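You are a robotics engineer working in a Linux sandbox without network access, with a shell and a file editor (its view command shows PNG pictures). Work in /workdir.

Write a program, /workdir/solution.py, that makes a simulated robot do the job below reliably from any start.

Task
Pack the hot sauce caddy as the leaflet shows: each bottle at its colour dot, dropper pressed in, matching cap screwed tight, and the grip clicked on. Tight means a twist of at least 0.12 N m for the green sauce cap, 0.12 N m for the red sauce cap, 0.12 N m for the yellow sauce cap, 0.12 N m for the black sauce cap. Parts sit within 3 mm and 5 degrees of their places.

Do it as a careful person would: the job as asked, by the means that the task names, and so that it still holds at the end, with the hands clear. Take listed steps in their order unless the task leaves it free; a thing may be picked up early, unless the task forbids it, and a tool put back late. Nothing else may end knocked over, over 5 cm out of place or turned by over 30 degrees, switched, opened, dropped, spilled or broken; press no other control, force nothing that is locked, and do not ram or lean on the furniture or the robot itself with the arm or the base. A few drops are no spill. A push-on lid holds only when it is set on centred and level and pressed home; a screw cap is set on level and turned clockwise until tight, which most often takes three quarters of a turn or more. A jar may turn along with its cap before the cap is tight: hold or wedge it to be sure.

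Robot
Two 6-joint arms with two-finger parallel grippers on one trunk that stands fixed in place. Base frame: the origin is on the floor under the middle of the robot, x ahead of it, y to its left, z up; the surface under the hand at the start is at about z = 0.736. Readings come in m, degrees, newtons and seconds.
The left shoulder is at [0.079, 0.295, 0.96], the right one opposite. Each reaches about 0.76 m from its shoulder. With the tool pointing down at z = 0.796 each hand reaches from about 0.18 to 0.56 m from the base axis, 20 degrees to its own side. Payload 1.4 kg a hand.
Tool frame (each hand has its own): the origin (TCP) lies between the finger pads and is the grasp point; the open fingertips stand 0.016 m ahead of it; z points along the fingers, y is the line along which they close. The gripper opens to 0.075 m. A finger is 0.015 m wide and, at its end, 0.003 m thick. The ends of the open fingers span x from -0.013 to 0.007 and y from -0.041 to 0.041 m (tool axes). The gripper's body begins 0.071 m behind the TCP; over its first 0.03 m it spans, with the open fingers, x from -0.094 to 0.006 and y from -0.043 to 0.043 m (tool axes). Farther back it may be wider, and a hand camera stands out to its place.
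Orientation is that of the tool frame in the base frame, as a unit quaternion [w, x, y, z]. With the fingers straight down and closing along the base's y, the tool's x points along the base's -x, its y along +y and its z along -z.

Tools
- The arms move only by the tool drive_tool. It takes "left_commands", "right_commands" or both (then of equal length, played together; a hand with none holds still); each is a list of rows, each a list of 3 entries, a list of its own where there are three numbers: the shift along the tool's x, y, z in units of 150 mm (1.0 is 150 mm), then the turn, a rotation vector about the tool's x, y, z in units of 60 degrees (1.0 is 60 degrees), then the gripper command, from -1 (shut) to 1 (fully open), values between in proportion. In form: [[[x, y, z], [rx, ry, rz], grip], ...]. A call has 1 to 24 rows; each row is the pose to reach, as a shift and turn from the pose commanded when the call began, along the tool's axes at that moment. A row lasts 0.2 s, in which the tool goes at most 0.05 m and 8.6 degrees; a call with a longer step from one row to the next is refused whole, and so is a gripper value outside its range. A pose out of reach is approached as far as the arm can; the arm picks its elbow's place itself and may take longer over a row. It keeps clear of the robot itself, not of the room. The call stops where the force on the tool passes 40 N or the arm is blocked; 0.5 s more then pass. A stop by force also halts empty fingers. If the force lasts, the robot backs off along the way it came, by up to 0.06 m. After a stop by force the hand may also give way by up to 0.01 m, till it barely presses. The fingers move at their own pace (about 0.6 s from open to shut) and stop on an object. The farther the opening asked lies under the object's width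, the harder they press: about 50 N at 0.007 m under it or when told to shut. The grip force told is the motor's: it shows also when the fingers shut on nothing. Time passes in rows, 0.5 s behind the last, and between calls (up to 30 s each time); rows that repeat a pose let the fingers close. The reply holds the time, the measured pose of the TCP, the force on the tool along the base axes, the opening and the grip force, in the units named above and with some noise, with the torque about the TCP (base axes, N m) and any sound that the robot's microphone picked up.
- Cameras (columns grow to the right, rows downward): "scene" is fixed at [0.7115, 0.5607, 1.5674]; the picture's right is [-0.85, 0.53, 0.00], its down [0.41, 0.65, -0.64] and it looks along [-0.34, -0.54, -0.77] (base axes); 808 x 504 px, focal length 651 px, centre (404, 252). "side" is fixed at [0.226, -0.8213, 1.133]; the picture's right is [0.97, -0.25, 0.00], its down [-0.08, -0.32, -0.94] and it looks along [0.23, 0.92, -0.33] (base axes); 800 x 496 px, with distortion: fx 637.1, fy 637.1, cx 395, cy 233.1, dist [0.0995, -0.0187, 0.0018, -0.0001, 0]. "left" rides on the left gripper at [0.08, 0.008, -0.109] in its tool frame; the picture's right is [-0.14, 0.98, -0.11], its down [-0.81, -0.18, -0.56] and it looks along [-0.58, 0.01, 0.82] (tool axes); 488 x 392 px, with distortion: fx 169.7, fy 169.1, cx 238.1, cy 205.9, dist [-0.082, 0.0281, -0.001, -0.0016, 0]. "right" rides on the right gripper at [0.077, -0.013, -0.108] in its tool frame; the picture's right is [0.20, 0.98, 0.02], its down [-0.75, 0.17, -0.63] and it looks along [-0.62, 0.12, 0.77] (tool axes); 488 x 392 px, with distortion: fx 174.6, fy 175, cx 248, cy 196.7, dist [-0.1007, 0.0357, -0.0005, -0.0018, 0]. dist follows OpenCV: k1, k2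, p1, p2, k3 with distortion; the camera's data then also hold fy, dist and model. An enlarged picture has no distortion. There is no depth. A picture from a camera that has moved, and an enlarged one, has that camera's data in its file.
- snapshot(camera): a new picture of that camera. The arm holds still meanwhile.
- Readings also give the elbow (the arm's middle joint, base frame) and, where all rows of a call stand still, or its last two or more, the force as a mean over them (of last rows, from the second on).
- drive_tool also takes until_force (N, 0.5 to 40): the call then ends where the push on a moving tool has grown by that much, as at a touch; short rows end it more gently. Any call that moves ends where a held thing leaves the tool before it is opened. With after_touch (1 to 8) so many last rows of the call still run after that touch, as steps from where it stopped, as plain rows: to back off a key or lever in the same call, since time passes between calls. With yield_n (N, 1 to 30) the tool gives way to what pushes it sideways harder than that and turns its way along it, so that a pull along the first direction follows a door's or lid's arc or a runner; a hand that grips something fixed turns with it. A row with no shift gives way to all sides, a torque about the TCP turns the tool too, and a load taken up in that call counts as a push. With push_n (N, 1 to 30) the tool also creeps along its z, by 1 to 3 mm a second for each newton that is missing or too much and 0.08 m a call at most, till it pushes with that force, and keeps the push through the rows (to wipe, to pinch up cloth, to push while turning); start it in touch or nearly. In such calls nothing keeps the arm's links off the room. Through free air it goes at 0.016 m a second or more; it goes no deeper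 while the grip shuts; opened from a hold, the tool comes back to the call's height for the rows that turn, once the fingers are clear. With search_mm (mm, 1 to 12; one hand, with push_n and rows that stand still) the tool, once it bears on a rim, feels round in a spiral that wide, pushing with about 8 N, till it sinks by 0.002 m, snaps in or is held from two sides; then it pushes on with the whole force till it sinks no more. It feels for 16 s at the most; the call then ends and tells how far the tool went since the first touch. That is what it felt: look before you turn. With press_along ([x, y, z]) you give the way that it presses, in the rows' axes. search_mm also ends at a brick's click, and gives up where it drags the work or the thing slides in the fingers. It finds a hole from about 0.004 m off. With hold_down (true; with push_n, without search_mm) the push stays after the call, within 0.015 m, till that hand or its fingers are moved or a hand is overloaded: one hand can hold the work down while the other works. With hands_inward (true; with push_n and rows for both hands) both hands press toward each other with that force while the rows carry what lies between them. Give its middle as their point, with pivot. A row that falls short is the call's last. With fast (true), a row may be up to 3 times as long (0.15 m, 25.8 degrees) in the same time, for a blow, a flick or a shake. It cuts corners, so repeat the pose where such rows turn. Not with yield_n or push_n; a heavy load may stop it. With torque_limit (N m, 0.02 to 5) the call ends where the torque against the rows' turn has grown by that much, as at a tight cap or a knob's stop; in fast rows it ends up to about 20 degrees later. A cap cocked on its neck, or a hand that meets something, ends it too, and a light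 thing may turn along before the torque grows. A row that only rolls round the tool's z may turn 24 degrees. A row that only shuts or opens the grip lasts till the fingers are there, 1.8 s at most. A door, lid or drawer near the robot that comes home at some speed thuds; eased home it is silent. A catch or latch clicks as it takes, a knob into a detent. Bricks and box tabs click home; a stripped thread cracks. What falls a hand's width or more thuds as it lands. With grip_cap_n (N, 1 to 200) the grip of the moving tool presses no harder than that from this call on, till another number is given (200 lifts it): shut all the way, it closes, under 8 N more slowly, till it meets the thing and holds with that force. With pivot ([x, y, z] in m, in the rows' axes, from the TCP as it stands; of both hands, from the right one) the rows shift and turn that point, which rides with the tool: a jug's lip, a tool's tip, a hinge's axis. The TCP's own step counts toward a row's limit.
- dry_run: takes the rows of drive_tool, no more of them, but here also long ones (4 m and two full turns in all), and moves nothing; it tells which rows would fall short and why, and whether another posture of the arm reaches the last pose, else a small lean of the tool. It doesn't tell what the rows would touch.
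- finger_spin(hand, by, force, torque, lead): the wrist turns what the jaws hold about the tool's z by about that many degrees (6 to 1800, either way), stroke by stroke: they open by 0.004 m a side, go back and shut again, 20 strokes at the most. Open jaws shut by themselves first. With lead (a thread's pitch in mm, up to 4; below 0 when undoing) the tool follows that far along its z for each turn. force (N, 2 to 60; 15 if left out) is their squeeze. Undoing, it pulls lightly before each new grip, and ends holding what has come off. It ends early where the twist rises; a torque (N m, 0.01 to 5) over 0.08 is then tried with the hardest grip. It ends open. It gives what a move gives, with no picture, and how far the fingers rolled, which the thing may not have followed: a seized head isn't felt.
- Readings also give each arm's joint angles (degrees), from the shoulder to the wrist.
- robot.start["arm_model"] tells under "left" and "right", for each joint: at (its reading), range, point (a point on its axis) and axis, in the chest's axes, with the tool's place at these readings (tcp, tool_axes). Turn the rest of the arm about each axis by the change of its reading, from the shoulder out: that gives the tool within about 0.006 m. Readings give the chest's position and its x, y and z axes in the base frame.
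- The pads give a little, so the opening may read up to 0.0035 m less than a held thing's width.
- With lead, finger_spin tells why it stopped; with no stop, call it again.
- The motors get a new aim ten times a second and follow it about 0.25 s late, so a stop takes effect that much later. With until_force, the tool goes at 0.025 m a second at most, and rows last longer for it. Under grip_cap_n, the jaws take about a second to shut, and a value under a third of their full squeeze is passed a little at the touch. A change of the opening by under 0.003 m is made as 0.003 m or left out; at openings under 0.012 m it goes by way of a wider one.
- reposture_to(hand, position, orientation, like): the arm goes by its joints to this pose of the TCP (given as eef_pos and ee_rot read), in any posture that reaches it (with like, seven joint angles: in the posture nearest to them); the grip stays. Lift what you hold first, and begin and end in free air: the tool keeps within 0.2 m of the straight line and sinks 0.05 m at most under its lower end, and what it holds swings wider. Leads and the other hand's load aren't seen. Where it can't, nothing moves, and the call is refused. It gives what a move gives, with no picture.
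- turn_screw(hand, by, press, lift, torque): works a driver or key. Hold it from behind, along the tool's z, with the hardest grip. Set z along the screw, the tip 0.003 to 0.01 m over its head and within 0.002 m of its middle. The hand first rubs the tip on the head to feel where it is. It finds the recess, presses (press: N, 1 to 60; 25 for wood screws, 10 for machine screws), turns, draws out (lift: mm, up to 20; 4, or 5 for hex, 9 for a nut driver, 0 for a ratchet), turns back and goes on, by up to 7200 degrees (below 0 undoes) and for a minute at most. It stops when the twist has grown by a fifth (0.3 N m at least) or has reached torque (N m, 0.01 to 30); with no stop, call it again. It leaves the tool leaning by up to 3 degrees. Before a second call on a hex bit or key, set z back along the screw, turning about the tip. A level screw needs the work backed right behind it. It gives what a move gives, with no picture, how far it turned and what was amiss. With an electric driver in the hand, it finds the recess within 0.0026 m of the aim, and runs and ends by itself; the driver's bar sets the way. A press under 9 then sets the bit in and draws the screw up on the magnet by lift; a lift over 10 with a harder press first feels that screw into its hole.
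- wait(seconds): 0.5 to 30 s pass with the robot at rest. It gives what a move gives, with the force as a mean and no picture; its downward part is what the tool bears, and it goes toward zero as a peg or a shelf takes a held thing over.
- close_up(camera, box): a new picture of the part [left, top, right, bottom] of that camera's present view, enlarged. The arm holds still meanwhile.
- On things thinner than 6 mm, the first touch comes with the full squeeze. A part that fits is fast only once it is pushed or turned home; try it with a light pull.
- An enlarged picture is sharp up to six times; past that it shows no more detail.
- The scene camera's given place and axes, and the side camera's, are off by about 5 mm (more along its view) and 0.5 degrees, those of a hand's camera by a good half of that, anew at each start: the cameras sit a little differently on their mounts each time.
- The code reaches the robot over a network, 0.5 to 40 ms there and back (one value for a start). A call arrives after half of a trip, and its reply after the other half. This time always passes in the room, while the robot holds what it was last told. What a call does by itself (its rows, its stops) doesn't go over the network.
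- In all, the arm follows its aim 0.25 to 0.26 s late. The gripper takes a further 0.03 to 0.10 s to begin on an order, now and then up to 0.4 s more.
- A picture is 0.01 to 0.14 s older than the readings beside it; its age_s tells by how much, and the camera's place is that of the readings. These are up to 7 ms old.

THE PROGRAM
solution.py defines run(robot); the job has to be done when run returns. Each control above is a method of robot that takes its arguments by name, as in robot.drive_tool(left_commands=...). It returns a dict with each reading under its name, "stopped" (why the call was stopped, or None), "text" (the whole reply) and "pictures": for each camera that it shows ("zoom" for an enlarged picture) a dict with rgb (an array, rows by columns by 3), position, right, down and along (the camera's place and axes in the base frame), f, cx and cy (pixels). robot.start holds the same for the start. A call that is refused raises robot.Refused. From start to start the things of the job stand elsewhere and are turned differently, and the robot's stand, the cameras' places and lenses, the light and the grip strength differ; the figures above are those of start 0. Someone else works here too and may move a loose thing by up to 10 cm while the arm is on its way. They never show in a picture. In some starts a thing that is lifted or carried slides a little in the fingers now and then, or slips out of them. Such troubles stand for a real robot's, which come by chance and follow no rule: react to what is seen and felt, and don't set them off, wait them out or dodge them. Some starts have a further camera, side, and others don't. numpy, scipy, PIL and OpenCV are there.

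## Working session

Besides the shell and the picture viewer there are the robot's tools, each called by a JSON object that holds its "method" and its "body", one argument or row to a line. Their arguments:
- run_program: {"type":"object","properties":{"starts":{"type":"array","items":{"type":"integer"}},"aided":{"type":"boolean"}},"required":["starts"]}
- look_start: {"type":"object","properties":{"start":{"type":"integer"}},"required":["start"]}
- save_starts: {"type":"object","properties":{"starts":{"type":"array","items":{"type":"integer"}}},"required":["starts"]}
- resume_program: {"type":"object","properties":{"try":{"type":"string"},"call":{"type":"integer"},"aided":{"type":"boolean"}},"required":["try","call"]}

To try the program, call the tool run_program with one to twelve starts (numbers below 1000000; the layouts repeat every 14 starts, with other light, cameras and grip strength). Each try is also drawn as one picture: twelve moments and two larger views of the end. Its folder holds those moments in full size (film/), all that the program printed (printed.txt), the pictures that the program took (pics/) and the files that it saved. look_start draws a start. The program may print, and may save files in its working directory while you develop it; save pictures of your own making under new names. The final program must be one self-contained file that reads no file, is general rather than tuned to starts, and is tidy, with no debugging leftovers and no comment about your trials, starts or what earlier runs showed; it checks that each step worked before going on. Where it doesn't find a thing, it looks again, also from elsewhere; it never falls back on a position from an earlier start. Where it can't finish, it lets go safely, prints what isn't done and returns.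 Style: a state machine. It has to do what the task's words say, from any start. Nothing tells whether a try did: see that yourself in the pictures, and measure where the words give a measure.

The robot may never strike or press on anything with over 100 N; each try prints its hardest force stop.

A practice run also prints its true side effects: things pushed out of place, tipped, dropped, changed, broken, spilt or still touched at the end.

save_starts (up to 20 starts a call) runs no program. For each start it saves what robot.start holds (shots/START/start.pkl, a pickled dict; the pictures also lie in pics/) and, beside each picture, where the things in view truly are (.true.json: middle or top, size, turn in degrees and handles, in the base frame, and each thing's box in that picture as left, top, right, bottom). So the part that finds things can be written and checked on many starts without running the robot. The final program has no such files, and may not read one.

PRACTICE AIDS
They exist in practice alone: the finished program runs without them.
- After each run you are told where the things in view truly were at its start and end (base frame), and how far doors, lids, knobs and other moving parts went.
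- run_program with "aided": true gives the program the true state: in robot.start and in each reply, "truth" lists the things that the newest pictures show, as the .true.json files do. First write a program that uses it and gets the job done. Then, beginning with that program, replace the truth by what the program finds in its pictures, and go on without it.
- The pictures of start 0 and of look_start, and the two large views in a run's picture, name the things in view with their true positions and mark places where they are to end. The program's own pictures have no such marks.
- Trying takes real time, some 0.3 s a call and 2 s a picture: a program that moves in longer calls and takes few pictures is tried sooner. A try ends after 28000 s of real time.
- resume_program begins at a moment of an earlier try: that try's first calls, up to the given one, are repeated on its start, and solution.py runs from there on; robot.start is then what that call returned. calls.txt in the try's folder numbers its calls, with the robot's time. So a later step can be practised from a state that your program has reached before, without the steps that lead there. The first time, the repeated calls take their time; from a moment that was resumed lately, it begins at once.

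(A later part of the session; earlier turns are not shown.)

```bash
cd /workdir && cat src/70_skills.py
```

```text
# ---------------------------------------------------------------- moving, taking and setting down

IN_HAND = np.array([1.5 * MM, 0.4 * MM, 1.5 * MM, 0.7 * DEG, 2.5 * DEG, 0.7 * DEG])
TIGHT = 0.22  # N m; well over what is asked, as the reading is rough


class Worker:
    """The skills that all steps share. One arm works while the other stands aside and watches."""

    def __init__(self, station):
        self.station, self.planner, self.arm, self.turn = station, Planner(station), None, np.eye(4)

    # moving

    def travel(self, arm, goal):
        if arm.lost_aim:
            arm.regain_aim()
        path, pace = [arm.q], 0.025 if arm.held else 0.034
        for q in self.planner.route(arm, goal):
            share = np.linspace(0, 1, int(arm.sweep(path[-1], q) / pace) + 3)[1:, None]
            path += list(path[-1] + (q - path[-1]) * (share - np.sin(2 * np.pi * share) / 10))
        arm.follow(path)

    def stand_aside(self, arm):
        points = apply(self.station.caddy.pose, corners((-0.07, 0, 0.07), (-0.07, 0, 0.07), (0.05, 0.12, 0.19)))
        self.travel(arm, self.planner.vantage(arm, points))

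    def engage(self, arm):
        if self.arm is not arm:
            self.stand_aside(self.station.partner(arm))
        self.arm = arm

    def glide(self, T, pace=0.012, **options):
        """Moves the tool straight to a pose."""
        arm, start = self.arm, self.arm.world()
        turn, shift = to_rotvec(T[:3, :3] @ start[:3, :3].T), T[:3, 3] - start[:3, 3]
        shares = np.linspace(0, 1, int(max(norm(shift), 0.15 * norm(turn)) / pace) + 2)[1:]
        arm.follow([arm.solve(pose(to_matrix(turn * s) @ start[:3, :3], start[:3, 3] + shift * s)) for s in shares],
                   **options)

    def set_fingers(self, opening, force=200):
        self.arm.opening = min(opening, WIDEST)
        self.arm.send([self.arm.q + self.arm.lead(self.arm.q, 0) + self.arm.push] * 5, grip_cap_n=force)

    def let_go(self, rise=0.045):
        """Stops pressing, opens the fingers a little and raises the hand."""
        arm = self.arm
        arm.follow([arm.q] * 2, rest=0)
        arm.held = None
        self.set_fingers(max(arm.opening, arm.gap + LEAVING_GAP + 2 * MM) if arm.opening < arm.gap else arm.opening)
        self.glide(lifted(arm.world(), 0.02), 0.007)
        arm.follow(np.linspace(arm.q, self.planner.raised(arm, arm.q, rise - 0.02), 3)[1:])

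    def draw_back(self):
        """Lifts the held part out of its seat or off what it touches, and looks which way round it is."""
        arm, part = self.arm, self.arm.held
        if part.base and part.in_seat():
            self.glide(shifted(arm.world(), (part.depth - part.misfit().above) * UP), 0.005)
        arm.follow(np.linspace(arm.q, self.planner.raised(arm, arm.q, 0.02), 4)[1:])
        if part.kind.mouth and self.sight(part):
            self.station.find_mouth(part)

    # seeing

    def sight(self, part, looseness=1.0):
        """Locates a part that may have shifted a little, also by what is fitted to it; tells whether it is there."""
        station = self.station
        play = IN_HAND if part.frame.parent in station.arms else part.play
        tops = [top for top in station.caps + station.droppers if top.base is part and top.fitted][:1]
        for times in (looseness, 3):
            part.frame.loosen(play * times)
            if any(station.look(*tops, part)):
                return True
        return False

    def require(self, *parts, looseness=1.0):
        """Locates parts; for a fitted one that can't be seen, its base will do."""
        for part in parts:
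            while not self.sight(part, looseness):
                if not (part.base and part.fitted):
                    raise Trouble(f"the {part} isn't where it was")
                part = part.base

    # taking

    def grasp(self, part, plan):
        """Brings the open hand over a part, makes sure that the part is still there, and shuts the fingers on it."""
        self.engage(plan.arm)
        arm = self.arm
        arm.opening = min(plan.width + TAKING_GAP, WIDEST)
        self.travel(arm, self.planner.raised(arm, arm.solve(part.pose @ plan.hold), 0.045))
        self.require(part)
        self.glide(lifted(part.pose @ plan.hold, 0.025), 0.008, free=True)
        self.glide(part.pose @ plan.hold, 0.006, free=True)
        if part.kind.small:
            self.require(part, looseness=0.1)
        self.pinch(part, part.pose @ plan.hold, plan.width)
        debug("grasp", versus(self.station, part), "gap %.1f of %.1f" % (arm.gap / MM, plan.width / MM))  # DEV

    def pinch(self, part, tool, width, force=200):
        """Shuts the fingers on a part once the tool has got to a pose."""
        if self.arm.settle(tool, 0.8 * MM, tries=7) > 3.5 * MM:
            raise Trouble(f"the hand doesn't get to the {part}")
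        self.set_fingers(0, force)
        if not -4.5 * MM < self.arm.gap - width < 3 * MM:
            raise Trouble(f"the fingers missed the {part}")

    def hold(self, part, plan):
        """Notes that the fingers have centred a part between them."""
        arm = self.arm
        T = inv(arm.world()) @ part.pose
        pinch, R = apply(plan.hold, [PAD])[0], swing(T[:3, :3] @ plan.hold[:3, 1], [0, 1, 0]) @ T[:3, :3]
        T = pose(R, apply(T, [pinch])[0] * [1, 0, 1] - R @ pinch)
        self.station.attach(part, arm, IN_HAND, arm.world() @ T)
        arm.held, arm.width, part.entered = part, arm.gap, False

    def take(self, part, plan):
        if not np.isfinite(plan.cost):
            raise Trouble(f"no hand can move the {part}")
        self.grasp(part, plan)
        if part.kind in (CADDY, BOTTLE, CAP) and not part.entered:
            self.station.spots.append(part.spot())
        self.hold(part, plan)
        T = part.frame.T  # DEV
        self.glide(lifted(self.arm.world(), plan.rise), 0.006)
        self.require(part, looseness=0)
        debug("held", versus(self.station, part), to_rotvec(part.frame.T[:3, :3] @ T[:3, :3].T) / DEG, (part.frame.T - T)[:3, 3] / MM)  # DEV

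    # setting down

    def tool_for(self, goal):
        """The tool pose that puts the held part at a pose."""
        return goal @ inv(self.arm.held.frame.local())

    def cheapest(self, costs):
        """Which goal, and which turn of the held part about its axis, has the least of some costs."""
        if not np.isfinite(costs).any():
            raise Trouble(f"the {self.arm.held} can't be set down as it is held")
        best = costs.min(1).argmin()
        return best, self.arm.held.kind.turns[costs[best].argmin()]

    def put_down(self, goal):
        """Sets the held part down at a pose in the table's frame."""
        station, arm, part = self.station, self.arm, self.arm.held
        goal = goal @ self.cheapest(self.planner.leaving(arm, [station.table.world() @ goal], 0.012))[1]
        self.travel(arm, arm.solve(self.tool_for(shifted(station.table.world() @ goal, 0.018 * UP))))
        self.sight(part)
        goal = station.table.world() @ goal
        self.glide(self.tool_for(shifted(goal, 5 * MM * UP)), 0.005, free=True)
        arm.settle(self.tool_for(shifted(goal, 5 * MM * UP)), MM, self.foot(), tries=6)
        self.glide(self.tool_for(shifted(goal, -2 * MM * UP)), 0.003)
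        station.attach(part, station.table, spread(2, 0, 0, 2) if part.kind in GROUNDED else spread(2, 1, 1, 2), goal)
        self.let_go()
        self.require(part)
        debug("put down", versus(station, part))  # DEV

    def put_aside(self):
        """Puts the held part on the free spot that suits the arm best, upright if it can."""
        stops = self.planner.stops(self.arm.held)
        best, _ = self.cheapest(self.planner.leaving(self.arm, stops, 0.012) - 4 * stops[:, 2:3, 2])
        self.put_down(inv(self.station.table.world()) @ stops[best])

    def foot(self):
        """Points round the lower end of the held part, in the tool's axes."""
        part = self.arm.held
        x, y, _ = part.shape.vertices.max(0) * part.scale
        return apply(part.frame.local(), corners((-x, x), (-y, y), (0,)))

    def over_seat(self, height, aside=(0, 0, 0)):
        """The tool pose that has the held part over its seat."""
        return self.tool_for(self.arm.held.seat @ pose(p=aside + height * UP) @ self.turn)

    def swing_down(self, depth):
        return np.eye(6)[1] * depth / self.arm.levers(self.arm.q, self.foot().mean(0))[1]

    def poise(self, entry, tries=12):
        """Holds the part just off a tool pose, so that the shoulder alone can swing it down there."""
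        arm, foot = self.arm, self.foot()
        q = arm.rough_solve(entry)
        above = arm.predict(q - self.swing_down(2.5 * MM))
        way = unit((apply(above, foot) - apply(arm.predict(q), foot)).mean(0))
        return arm.settle(above, arm.held.fitting.play * MM, foot, 0.8 * way, tries)

    def line_up(self):
        """Holds the part over its seat, by sight."""
        arm, part = self.arm, self.arm.held
        off_divider = (part.place + part.base.place) * MM * (0, 0.3, 0)
        self.travel(arm, self.planner.raised(arm, arm.solve(self.over_seat(part.depth, off_divider)), 0.018))
        for attempt in range(4):
            self.require(part.base, part, looseness=1 / (1 + 4 * attempt))
            miss = self.poise(self.over_seat(part.depth), 0)
            debug("line_up", "%.2f" % (miss / MM), versus(self.station, part), "||", versus(self.station, part.base))  # DEV
            if miss < 2 * part.fitting.play * MM:
                break
            if not attempt:
                self.glide(self.over_seat(part.depth + 0.009), 0.004, free=True)
            self.poise(self.over_seat(part.depth))

    def peck(self, tries=8):
        """Dips the held part at the opening of its seat, a little elsewhere each time, until it goes in."""
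        arm, part = self.arm, self.arm.held
        for attempt in range(tries):
            aside = part.fitting.play * MM * np.sqrt(max(attempt - 1, 0)) * rot(2, 2.4 * attempt)[:, 0]
            if self.poise(self.over_seat(part.depth, aside)) > 2.5 * MM:
                continue
            for dip in (4.5 * MM, 5.5 * MM):
                over = max(part.misfit().above - part.depth, 0)
                arm.follow(np.linspace(arm.q, arm.q + self.swing_down(over + dip), 4)[1:])
                debug("peck", attempt, offset(part), "of %.1f" % (part.depth / MM), arm.force)  # DEV
                misfit = part.misfit()
                if misfit.above < part.depth - min(2.5 * MM, 0.35 * part.depth) and misfit.aside < 5 * MM:
                    return
            arm.follow([arm.q - self.swing_down(3.5 * MM)])
        raise Trouble(f"the {part} doesn't enter its seat")

    def press(self, part, most):
        """Presses down on a part; on one that clicks home, harder and harder till it does."""
        arm, clicks = self.arm, part.fitting.clicks
        for force in np.linspace(0, most, most // 3 + 1)[1:] if clicks else [most]:
            arm.follow([arm.q] * 3, arm.exerting(arm.q, -force * UP, part.centre))
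            debug("press %d" % force, offset(part), arm.force, self.station.sounds)  # DEV
            if clicks and any("snap" in sound or "click" in sound for sound in self.station.sounds):
                part.clicked = True
                return

    def insert(self):
        """Puts the held part into its seat and lets go."""
        arm, part = self.arm, self.arm.held
        releases = part.releases
        if part.in_seat():
            best, self.turn = 0, pose(rot(2, heading((inv(part.seat) @ part.pose)[:3, 0])))
        else:
            best, self.turn = self.cheapest(self.planner.seating(arm))
            self.line_up()
            self.peck()
        self.station.sounds.clear()
        if part.kind is BOTTLE:
            self.glide(self.over_seat(2.5 * MM), 0.004)
            self.require(part.base, part, looseness=0.5)
            arm.settle(self.over_seat(2.5 * MM), 0.7 * MM, self.foot(), tries=6)
        if not part.fitting.clicks:
            self.glide(self.over_seat(releases[best]), 0.004)
        if not part.fitting.clicks and not best:
            self.glide(self.over_seat(-2 * MM), 0.004)
        if part.fitting.force and not best:
            self.press(part, part.fitting.force)
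        debug("down", offset(part), arm.force)  # DEV
        if part.misfit().above > releases[best] + 0.012:
            raise Trouble(f"the {part} is stuck on its way in")
        self.station.attach(part, part.base.frame, spread(1, 1.5 + 3 * best, 1, 1), shifted(part.pose, -releases[best] * UP))
        part.entered = True
        self.let_go()
        self.require(part.base, part)
        debug("inserted", offset(part), versus(self.station, part), "||", versus(self.station, part.base))  # DEV

    def push_home(self, part):
        """Presses a part that stands in its seat with the tips of the shut fingers."""
        touches = from_above(0, 0, part.kind.height / MM, 0, slants=SLANTS[SLANTS >= 0])
        plan = self.planner.transfer(part, [part.pose], 0.02, 0, grasps=touches)
        if not np.isfinite(plan.cost):
            raise Trouble(f"no hand can press the {part}")
        self.engage(plan.arm)
        arm = self.arm
        arm.opening = 0
        self.travel(arm, self.planner.raised(arm, arm.solve(part.pose @ plan.hold), 0.02))
        self.require(part.base, part)
        self.glide(shifted(part.pose @ plan.hold, 3 * MM * UP), 0.005, free=True)
        arm.settle(shifted(part.pose @ plan.hold, 3 * MM * UP), 0.6 * MM)
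        self.station.sounds.clear()
        self.glide(shifted(part.pose @ plan.hold, -MM * UP), 0.003)
        self.press(part, 33)
        self.let_go()
        part.frame.loosen(spread(0.3, 2, 1, 0))
        self.require(part.base, part)

    # screwing

    def twist(self):
        """The torque about the upright that the tool meets."""
        return np.mean([self.station.call("wait", seconds=0.5)[self.arm.side + "_ft_torque"][2] for _ in range(3)])

    def screw(self, cap, plan):
        """Turns a cap stroke by stroke, with a grip that slips before the thread can strip, till it is tight."""
        station, arm, force, width = self.station, plan.turner, 20, CAP_GRASPS[0].width * cap.scale
        self.arm, arm.opening = arm, width + RETURN_GAP
        stroke = shifted(plan.stroke, cap.pose[:3, 3])
        self.travel(arm, self.planner.raised(arm, arm.solve(stroke[0]), 0.035))
        self.require(cap.base, looseness=0.5)
        stroke = shifted(plan.stroke, cap.pose[:3, 3])
        arm.settle(arm.predict(self.planner.raised(arm, arm.solve(stroke[0]), 0.02)), MM, tries=4)
        self.glide(stroke[0], 0.006, free=True)
        arm.settle(stroke[0], 0.8 * MM, tries=4)
        arm.follow([arm.solve(T) for T in stroke])
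        idle = self.twist()
        for _ in range(int(1500 * DEG / STROKE_STEP / (len(stroke) - 1))):
            arm.follow([arm.solve(T) for T in stroke[::-1]], free=True)
            cap.frame.loosen(spread(0.1, 0.8, 0.1, 0))
            cap.base.frame.loosen(spread(0.7, 0, 0.2, 0))
            station.look(cap)
            stroke = shifted(plan.stroke, cap.pose[:3, 3])
            down = cap.misfit().above < (SCREWED_DOWN + 1.5 - cap.place[2]) * MM * cap.scale
            force += 4 * down
            self.pinch(cap, stroke[0], width, force)
            path = [arm.solve(T) for T in stroke]
            arm.follow(path, [arm.exerting(q, -8 * UP, cap.centre) for q in path])
            twist = arm.torque[2] - idle
            twist = self.twist() - idle if twist > 0.7 * TIGHT else twist
            debug("stroke", offset(cap), "force %d twist %.2f idle %.2f gap %.1f" % (force, twist, idle, arm.gap / MM), arm.force, versus(station, cap).split("|")[-1], versus(station, cap.base).split("|")[-1])  # DEV
            arm.follow([arm.q] * 2, rest=0)
            self.set_fingers(width + RETURN_GAP)
            if down and twist > TIGHT:
                cap.tight, cap.place[2] = True, SCREWED_DOWN
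                break
        self.let_go()
        self.stand_aside(arm)
```

```bash
cd /workdir && cat src/50_station.py src/55_search.py
```

```text
# ---------------------------------------------------------------- the robot and what it knows of the table

GOOD_FIT = 0.64


class Station:
    """The arms, the cameras and the estimate of where everything is."""

    def __init__(self, robot):
        self.robot, self.estimator = robot, Estimator()
        self.arms = [Arm(self, side) for side in ("left", "right")]
        self.cameras = {arm.side: Camera(robot, arm.side, arm.mount) for arm in self.arms}
        for name, picture in robot.start["pictures"].items():
            if name not in self.cameras:
                frame = Frame(self.estimator, None, camera_pose(picture), spread(7, 7, 0.5, 0.5))
                self.cameras[name] = Camera(robot, name, frame)
        self.table = Frame(self.estimator, None, pose(p=(0, 0, 0.738)), spread(0, 9, 0, 0))
        self.trunk = Body(trunk_shape(), Frame(self.estimator))
        self.parts, self.sounds, self.spots, self.mishaps = [], [], [], []
        self.caddy = self.add(CADDY)
        self.bottles = [self.add(BOTTLE, colour, self.caddy) for colour in COLOURS]
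        self.tall, self.low = self.add(TALL_DIVIDER, base=self.caddy), self.add(LOW_DIVIDER, base=self.caddy)
        self.grip = self.add(GRIP, base=self.tall)
        self.caps = [self.add(CAP, bottle.colour, bottle) for bottle in self.bottles]
        self.boards, self.leaflet = [self.add(PARTS_BOARD), self.add(BOARD)], self.add(LEAFLET)
        self.droppers = [self.add(DROPPER, base=bottle) for bottle in self.bottles]

    def add(self, kind, colour=None, base=None):
        self.parts.append(Part(kind, Frame(self.estimator, self.table), colour, base))
        return self.parts[-1]

    @property
    def scale(self):
        return self.estimator.scale

    @property
    def level(self):
        return self.table.world()[2, 3]

    def call(self, control, **arguments):
        reply = getattr(self.robot, control)(**arguments)
        for arm in self.arms:
            arm.read(reply)
        self.sounds += [str(reply["heard"])] if reply.get("heard") else []
        return reply

    def partner(self, arm):
        return self.arms[arm is self.arms[0]]

    def allows(self, arm, q, path):
        """Whether the robot lets an arm stand at joints while the other goes along a path, with some room to spare."""
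        other, path = self.partner(arm), np.add(path, 1.5 * DEG * np.eye(6)[0])
        way = [*np.linspace(other.aim, path[0] * [0, 1, 1, 1, 1, 1], 5)[1:], *path]
        stay = [*np.linspace(arm.aim, q, 5)[1:], *[q] * len(path)]
        return "the other" not in self.robot.dry_run(**arm.commands(stay), **other.commands(way))["text"]

    def fixed_cameras(self):
        return [camera for camera in self.cameras.values() if not camera.frame.parent]

    def workspace(self, step):
        """A grid on the part of the table that the hands can reach."""
        return corners(np.arange(0.23, 0.75 + step / 2, step), np.arange(-0.58, 0.65 + step / 2, step), (self.level,))

    def known(self):
        return [part for part in self.parts if part.known]

    def blockers(self):
        return self.known() + [body for arm in self.arms for body in (*arm.fingers, arm.palm, arm.wrist, arm)]

    def attach(self, part, parent, sigma, T=None):
        """From now on the part moves with a parent frame."""
        part.frame.place(parent, inv(parent.world()) @ (part.pose if T is None else T), sigma)

    def fit(self, body, views, coarse, blockers):
        """Pulls the estimate being tried to the edges in the views; gives their traces."""
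        stages = [(2 * coarse + 3, (1.5 * coarse + 1, coarse + 0.5))] if coarse else []
        for reach, widths in stages + [(4, (1.8, 1.3, 1.3))]:
            traces = [t for t in (Trace(view, body, blockers) for view in views) if len(t.ids) >= 16]
            for trace in traces:
                trace.search(reach)
            for width in widths if traces else ():
                self.estimator.solve(*map(sum, zip(*(trace.equations(width) for trace in traces))))
        return traces

    def match(self, body, view, blockers):
        """The merit of the best fit of a body in one view, and the state that it leads to."""
        estimator, best = self.estimator, (0, None)
        trace = Trace(view, body, blockers)
        for guess, coarse in [(estimator.kept, 1)] + trace.guesses() if len(trace.ids) >= 16 else ():
            estimator.x = guess
            for fitted in self.fit(body, [view], coarse, blockers):
                merit = fitted.merit - 0.003 * estimator.surprise
                if merit > best[0]:
                    best = merit, estimator.outcome()
        estimator.x = estimator.kept
        return best

    def consensus(self, body, views, blockers):
        """The worth of a body's best fit to several views together, the views that agree, and the estimate."""
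        traces = [t for t in (Trace(view, body, blockers) for view in views) if len(t.ids) >= 24 and t.share > 0.22]
        views = [t.view for t in sorted(traces, key=lambda t: -t.share)]
        estimator, start, best = self.estimator, self.estimator.state(), (0, [], None)
        for lead in range(len(views)):
            merits, agreeing = [], []
            for view in views[lead:] + views[:lead]:
                merit, state = self.match(body, view, blockers)
                merits.append(merit)
                if merit >= GOOD_FIT:
                    estimator.restore(state)
                    agreeing.append(view)
                elif not agreeing:
                    break
            worth = np.maximum(np.subtract(merits, 0.5), 0).sum()
            if agreeing and worth > best[0]:
                best = worth, agreeing, estimator.x
            estimator.restore(start)
            if min(merits) > GOOD_FIT + 0.1:
                break
        return best

    def locate(self, body, views, least=1, others=(), blockers=None, standard=0.0):
        """Fits a body to the views that bear it out, if there are enough, and tells how many do.

        Unless it fits very well, other poses are tried for it too, and taken if they fit clearly better.
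        """
        blockers, estimator, frame = self.blockers() if blockers is None else blockers, self.estimator, body.frame
        worth, agreeing, x = self.consensus(body, views, blockers)
        if len(others) and (len(agreeing) < 2 or worth < 0.39 * len(agreeing)):
            kept, worth = frame.T, 1.12 * worth
            for T in others:
                frame.T = inv(frame.parent.world()) @ T
                rival = self.consensus(body, views, blockers)
                if rival[0] > worth:
                    debug("  rival %.2f > %.2f" % (rival[0], worth))  # DEV
                    kept, (worth, agreeing, x) = frame.T, rival
            frame.T = kept
        first = [t for t in (Trace(view, body, blockers) for view in views) if len(t.ids) >= 24 and t.share > 0.22]  # DEV
        traces = []
        if len(agreeing) >= least:
            estimator.x = x
            traces = self.fit(body, agreeing, 0, blockers)
            traces = traces if sum(trace.merit - standard for trace in traces) > 0 else []
        debug_fit(self, body, first, traces)  # DEV
        estimator.restore(estimator.outcome() if traces else estimator.state())
        estimator.commit()
        return len(traces)

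    def hidden(self, points, eye, body=None, grow=0.0):
        """Whether something that is known, other than a body, lies between each point and the eye."""
        return np.any([other.hides(points, eye, grow) for other in self.blockers() if other is not body], 0)

    def colours(self, points, views, body=None):
        """The colours that the views show at the points."""
        found = [np.zeros((0, 3))]
        for view in views:
            pixels = view.project(points)[0]
            x, y = pixels[view.inside(pixels) & ~self.hidden(points, view.eye, body)].round().astype(int).T
            found.append(view.rgb[y, x])
        return np.vstack(found)

    def doubt(self, body, camera):
        """The standard deviation of a body's place as a camera would see it."""
        M = body.frame.twist() - camera.frame.twist()
        M = M[:3] - cross_matrix(body.centre) @ M[3:]
        M = cross_matrix(unit(body.centre - camera.frame.world()[:3, 3])) @ M
        return np.sqrt(np.linalg.eigvalsh(M @ self.estimator.P @ M.T)[-1])

    def photograph(self, body, taken, cameras=None):
        """Close views of a body from every camera that can see it; views already taken are used again."""
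        outline = apply(body.sized, body.shape.vertices)
        points = apply(body.sized, body.kind.cloud[::len(body.kind.cloud) // 40 + 1])
        views = []
        for camera in cameras or self.cameras.values():
            eye, pad = camera.frame.world()[:3, 3], 3 * self.doubt(body, camera) + 6 * MM
            box = camera.box_around(outline, pad)
            if box is None or self.hidden(points, eye, body).mean() > 0.85:
                continue
            wanted = camera.f * camera.size[0] / (box[2] - box[0])
            fitting = [view for view in taken if view.frame is camera.frame and view.f > 0.7 * wanted
                       and view.inside(view.project(outline)[0], pad * view.f / norm(body.centre - eye)).all()]
            views.append(fitting[0] if fitting else camera.shoot(box))
        taken += views
        return views

    def look(self, *parts):
        """Locates parts near where they are thought to be; tells for each how many cameras saw it."""
        taken = []
        return [self.locate(part, self.photograph(part, taken), others=self.slips(part),
                            standard=0.78 * (part.kind.small and part.frame.parent is self.table)) for part in parts]

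    def slips(self, part):
        """The poses to which a part may have slid if it is held."""
        if part.frame.parent not in self.arms:
            return []
        pinch = part.frame.parent.world() @ pose(p=PAD)
        turns = np.array([-22, -13, -6, 6, 13, 22] if not part.kind.small else [-14, 14]) * DEG
        return [*(pinch @ pose(rot(1, turns)) @ inv(pinch) @ part.pose), shifted(part.pose, -7 * MM * UP)]

    def find_mouth(self, part):
        """Of the poses in which a hollow part has much the same outline, takes the one where its mouth looks darkest.

        A mouth that no camera faces counts as a little darker than its rim.
        """
        views, middle, darkness = self.photograph(part, []), pose(p=part.shape.centre * part.scale), []
        flips = pose(rot(0, np.arange(0, 360, 180 if part.kind.round else 90) * DEG))
        poses = part.pose @ middle @ flips @ inv(middle)
        for T in poses:
            shades = [[self.colours(apply(T, points * MM * part.scale), [view], part).max(1) for points in part.kind.mouth]
                      for view in views if unit(view.eye - T[:3, 3]) @ T[:3, 2] < -0.35]
            ratios = [(np.median(rim) + 10) / (np.median(inner) + 10) for inner, rim in shades if len(inner) * len(rim) > 40]
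            darkness.append(np.mean(ratios or [1.25]))
            debug("mouth", part, "tilt %.0f" % (tilt_of(T) / DEG), *("%.2f" % r for r in ratios))  # DEV
        part.frame.T = inv(part.frame.parent.world()) @ poses[np.argmax(darkness)]

    def calibrate_mount(self, arm):
        """Finds where a hand's camera truly sits from how it sees the fingers."""
        camera = self.cameras[arm.side]
        outline = Body(fingers_outline(arm.gap / MM), arm)
        view = camera.shoot(camera.box_around(apply(outline.pose, outline.shape.points), 0.012))
        return self.locate(outline, [view], blockers=())


# ---------------------------------------------------------------- searching

class Search:
    """Looks for things all over the table, in one wide view from each camera. The arms hold still meanwhile."""

    def __init__(self, station):
        self.station, self.refuted = station, []
        points = np.vstack([station.workspace(0.04) + height * UP for height in (0, 0.16)])
        self.views = [view for view in (camera.panorama(points) for camera in station.cameras.values()) if view]

    def score(self, part, poses, shifts, grain, views, outline=True):
        """How much the views look like the part at each sized pose under each shift."""
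        kind, total, middles = part.kind, 0, apply(poses, [part.shape.centre])[:, 0]
        for view in views:
            shrink = max(1, round(0.45 * grain * view.f / np.median(norm(middles - view.eye))))
            tints = view.tinted(shrink, part.colour or kind.tint)
            score = view.sample(tints, shrink, apply(poses, kind.core), 0, shifts)
            if outline:
                toward = unit(np.einsum("ij,ijk->ik", view.eye - middles, poses[:, :3, :3]))
                angles = np.round(np.array([heading(toward), np.arcsin(toward[:, 2])]).T / (10 * DEG)).astype(int)
                points, tangents = np.swapaxes([part.shape.sketch(*a) for a in angles.tolist()], 0, 1)
                points, ahead = apply(poses, points), apply(poses, points + MM * tangents)
                across = heading(view.project(ahead)[0] - view.project(points)[0]) / np.pi + 0.5
                layers = np.round(across * view.BINS) % view.BINS
                edges = view.sample(view.ridges(shrink), shrink, points, layers, shifts)
                score = np.sqrt(np.clip(score, 0.02, 0.5) * 2) * (edges + 0.03)
            total = total + score
        return total / (len(views) + 0.5)

    @staticmethod
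    def variants(part, rests):
        """The sized poses in which a part can rest over the origin, at every yaw that looks different.

        Of yaws that look alike, it is the one nearest to the part's last.
        """
        kind, scale, poses = part.kind, part.scale, []
        for R in rests:
            T = kind.resting(R, scale, kind.shape.centre) * [scale, scale, scale, 1]
            span = 2 * np.pi / (len(kind.turns) if abs(R[2, 2]) > 0.99 else 1)
            reach = norm(apply(T, kind.shape.vertices)[:, :2]).max()
            yaws = np.linspace(-span / 2, span / 2, int(0.7 * span * reach / kind.grain) + 1, False)
            poses += list(pose(rot(2, heading(part.pose[:3, 0]) + yaws)) @ T)
        return np.array([T for T in poses if kind is not LEAFLET or T[0, 0] > 0.5])

    def best(self, part, poses, shifts, grain, views, count=1):
        """The best scores among shifted poses, with the poses; none of them close to a better one."""
        load = [other for other in self.station.parts if other is part or other.rides_on([part]) and not other.kind.small]
        scores = np.mean([self.score(each, poses @ inv(part.sized) @ each.sized, shifts, grain, views) for each in load], 0)
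        poses, scores = shifted(poses, shifts[scores.argmax(1)]), scores.max(1)
        middles, found = apply(poses, [part.shape.centre])[:, 0], []
        while len(found) < count and scores.max() > -np.inf:
            k = scores.argmax()
            found.append((scores[k], poses[k]))
            scores[norm(middles - middles[k]) < 3 * grain + 0.005] = -np.inf
        return found

    def refine(self, part, T, views):
        """The best score near a sized pose, and the best pose; for a small part, one for each way it can rest."""
        kind, middle, steps = part.kind, apply(T, [part.shape.centre]), np.arange(-2, 3)
        if kind.small:
            views = [view for view in views if view.inside(view.project(middle)[0])[0]
                     and not self.station.hidden(middle, view.eye)[0]] or views
            shifts = corners(2 * steps, 2 * steps, np.arange(6) * 2.5) * MM + [*middle[0, :2], self.station.level]
            scores, poses = zip(*(self.best(part, shifted(self.variants(part, [R]), shifts[0]), shifts - shifts[0],
                                            kind.grain, views)[0] for R in kind.rests))
            return max(scores[0], 0.9 * max(scores)), poses
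        for grain in kind.grain * np.array((0.6,) if kind.grasps else (1, 0.7, 0.45, 0.25)):
            moves = steps * grain / 2
            yaws = np.add.outer(moves[1:4] / part.radius, (0, np.pi) if kind.round else 0).ravel()
            shifts = corners(moves, moves, moves[1:4] if kind.grasps else (0,))
            score, T = self.best(part, pose(rot(2, yaws), middle) @ shifted(T, -middle), shifts, grain, views)[0]
        return score, [T]

    def candidates(self, part, rests, views):
        """Likely scores and sized poses of a part that rests on the table or on a board."""
        kind, station = part.kind, self.station
        tiles, steps = station.workspace(8 * kind.grain), (np.arange(8) - 3.5) * kind.grain
        shifts = corners(steps, steps, (0,) if kind in GROUNDED else (0, BOARD_TOP * MM * station.scale))
        variants = self.variants(part, rests)
        specks = pose(np.eye(3) * 0.01, tiles + apply(variants[0], kind.core).mean(0) * UP)
        tints = self.score(part, specks, shifts, kind.grain, views, outline=False).max(1)
        poses = shifted(variants, tiles[tints >= 0.15 * tints.max(), None]).reshape(-1, 4, 4)
        rough = [T for _, T in self.best(part, poses, shifts, kind.grain, views, 40) if self.vacant(part, T)]
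        return [self.refine(part, T, views) for T in rough[:24 if kind.grasps else 5]]

    def vacant(self, part, T):
        """Whether a part at a sized pose would stay out of the things that are known."""
        points = apply(T, np.vstack([part.kind.core, [part.shape.centre]]))
        return all(other.shape.distance(apply(inv(other.sized), points)).min() > 0 for other in self.station.known()
                   if other.kind.grasps or part.kind in GROUNDED)

    def outline(self, board):
        """Finds the sides of the board on which bottles and caps stand, as the clearest straight edges round them."""
        station, half = self.station, board.shape.vertices.max(0) * board.scale
        spots = [part.spot() for part in station.bottles + station.caps if part.found]
        spots = [spot for spot in spots if spot[2] > station.level + half[2] / 2]
        if not spots:
            return False
        T = pose(p=(*np.mean(spots, 0)[:2], station.level))
        sides, reach = np.full(4, 0.08), np.arange(50, 240, 1.5) * MM
        for span, count in ((42, 29), (3, 7), (0.8, 5)):
            yaws, scores = np.linspace(-span, span, count) * DEG, np.zeros((count, 4, len(reach)))
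            for k, view in itertools.product(range(4), self.views):
                frames = T @ pose(rot(2, yaws + k * np.pi / 2))
                points = apply(frames, corners(reach, np.linspace(-sides[k - 1], sides[k - 3], 18)[1:-1], half[2:]))
                inner, outer = (np.float32(view.project(points + by * frames[:, None, :3, 0])[0]) for by in (-0.002, 0.002))
                change = np.subtract(*(cv2.remap(view.tone, p, None, cv2.INTER_LINEAR) for p in (inner, outer)))
                seen = view.shows(inner) & view.shows(outer)
                for flags, some in zip(seen, points):
                    flags[flags] = ~station.hidden(some[flags], view.eye, board, 4 * MM)
                change = (change * seen[..., None]).reshape(count, len(reach), -1, 3).mean(2)
                scores[:, k] += np.sqrt(norm(change) + 4) * (reach > apply(inv(frames), spots)[..., :1].max(1))
            best = scores.max(2).sum(1).argmax()
            T, sides = T @ pose(rot(2, yaws[best])), reach[scores[best].argmax(1)]
        station.attach(board, station.table, spread(3, 0, 0, 2), T @ pose(p=(*(sides[:2] - sides[2:]) / 2, 0)))
        board.offset = np.diag([*(sides[:2] + sides[2:]) / (2 * half[:2]), 1, 1])
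        return True

    def confirm(self, part, poses):
        """If close views bear out a part at one of some sized poses, it is found and located there."""
        station = self.station
        T, *others = np.array(poses) / [*[part.scale] * 3, 1]
        sigma = spread(3, 3, 0.15 / part.radius, 0.2 / part.radius)
        if part.kind in GROUNDED:
            T[2, 3], sigma = station.level, spread(3, 0, 0, 2) if station.known() else spread(20, 0, 0, 5)
            turned = heading((inv(part.pose) @ T)[:3, 0])
            others = [T @ pose(rot(2, -np.copysign(np.pi / 2, turned)))]
        standard, last = max((0.79 if station.known() else 0.85) - 0.03 * part.misses, 0.7), part.pose
        station.attach(part, station.table, sigma, T)
        part.found = True
        if part.colour:
            colours = station.colours(apply(part.sized, part.kind.core), self.views, part)
            part.found = max(COLOURS, key=lambda colour: likeness(colours, colour).sum()) == part.colour
        if part.found and part.kind.grasps:
            views = station.photograph(part, [])
            least = min(sum(Trace(view, part, station.blockers()).share > 0.55 for view in views) // 2, 1 + part.kind.small)
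            part.found = station.locate(part, views, least + 1, others, standard=standard) > 0
        if not part.found:
            station.attach(part, station.table, sigma, last)
        elif part.kind.mouth:
            station.find_mouth(part)

    def find(self, part):
        """Finds a part wherever it stands or lies. Until something is known, the cameras don't agree closely."""
        if part.kind is BOARD:
            part.found = self.outline(part)
            return
        groups = [self.views] if self.station.known() else [[view] for view in self.views]
        upright, *others = part.kind.rests
        for rests in [[upright]] + [others] * (len(others) > 0 and not part.kind.small):
            found = [candidate for views in groups for candidate in self.candidates(part, rests, views)]
            found = [(score, poses) for score, poses in found if score > 0.1 and not any(
                kind is part.kind and norm(place - poses[0][:3, 3]) < 0.01 for kind, place in self.refuted)]
            for score, poses in sorted(found, key=lambda candidate: -candidate[0])[:3]:
                debug("candidate", part, "%.2f" % score, poses[0][:3, 3] / MM)  # DEV
                self.confirm(part, poses)
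                if part.found:
                    part.misses = 0
                    return
                if not part.colour:
                    self.refuted.append((part.kind, poses[0][:3, 3]))
        part.misses += 1
```

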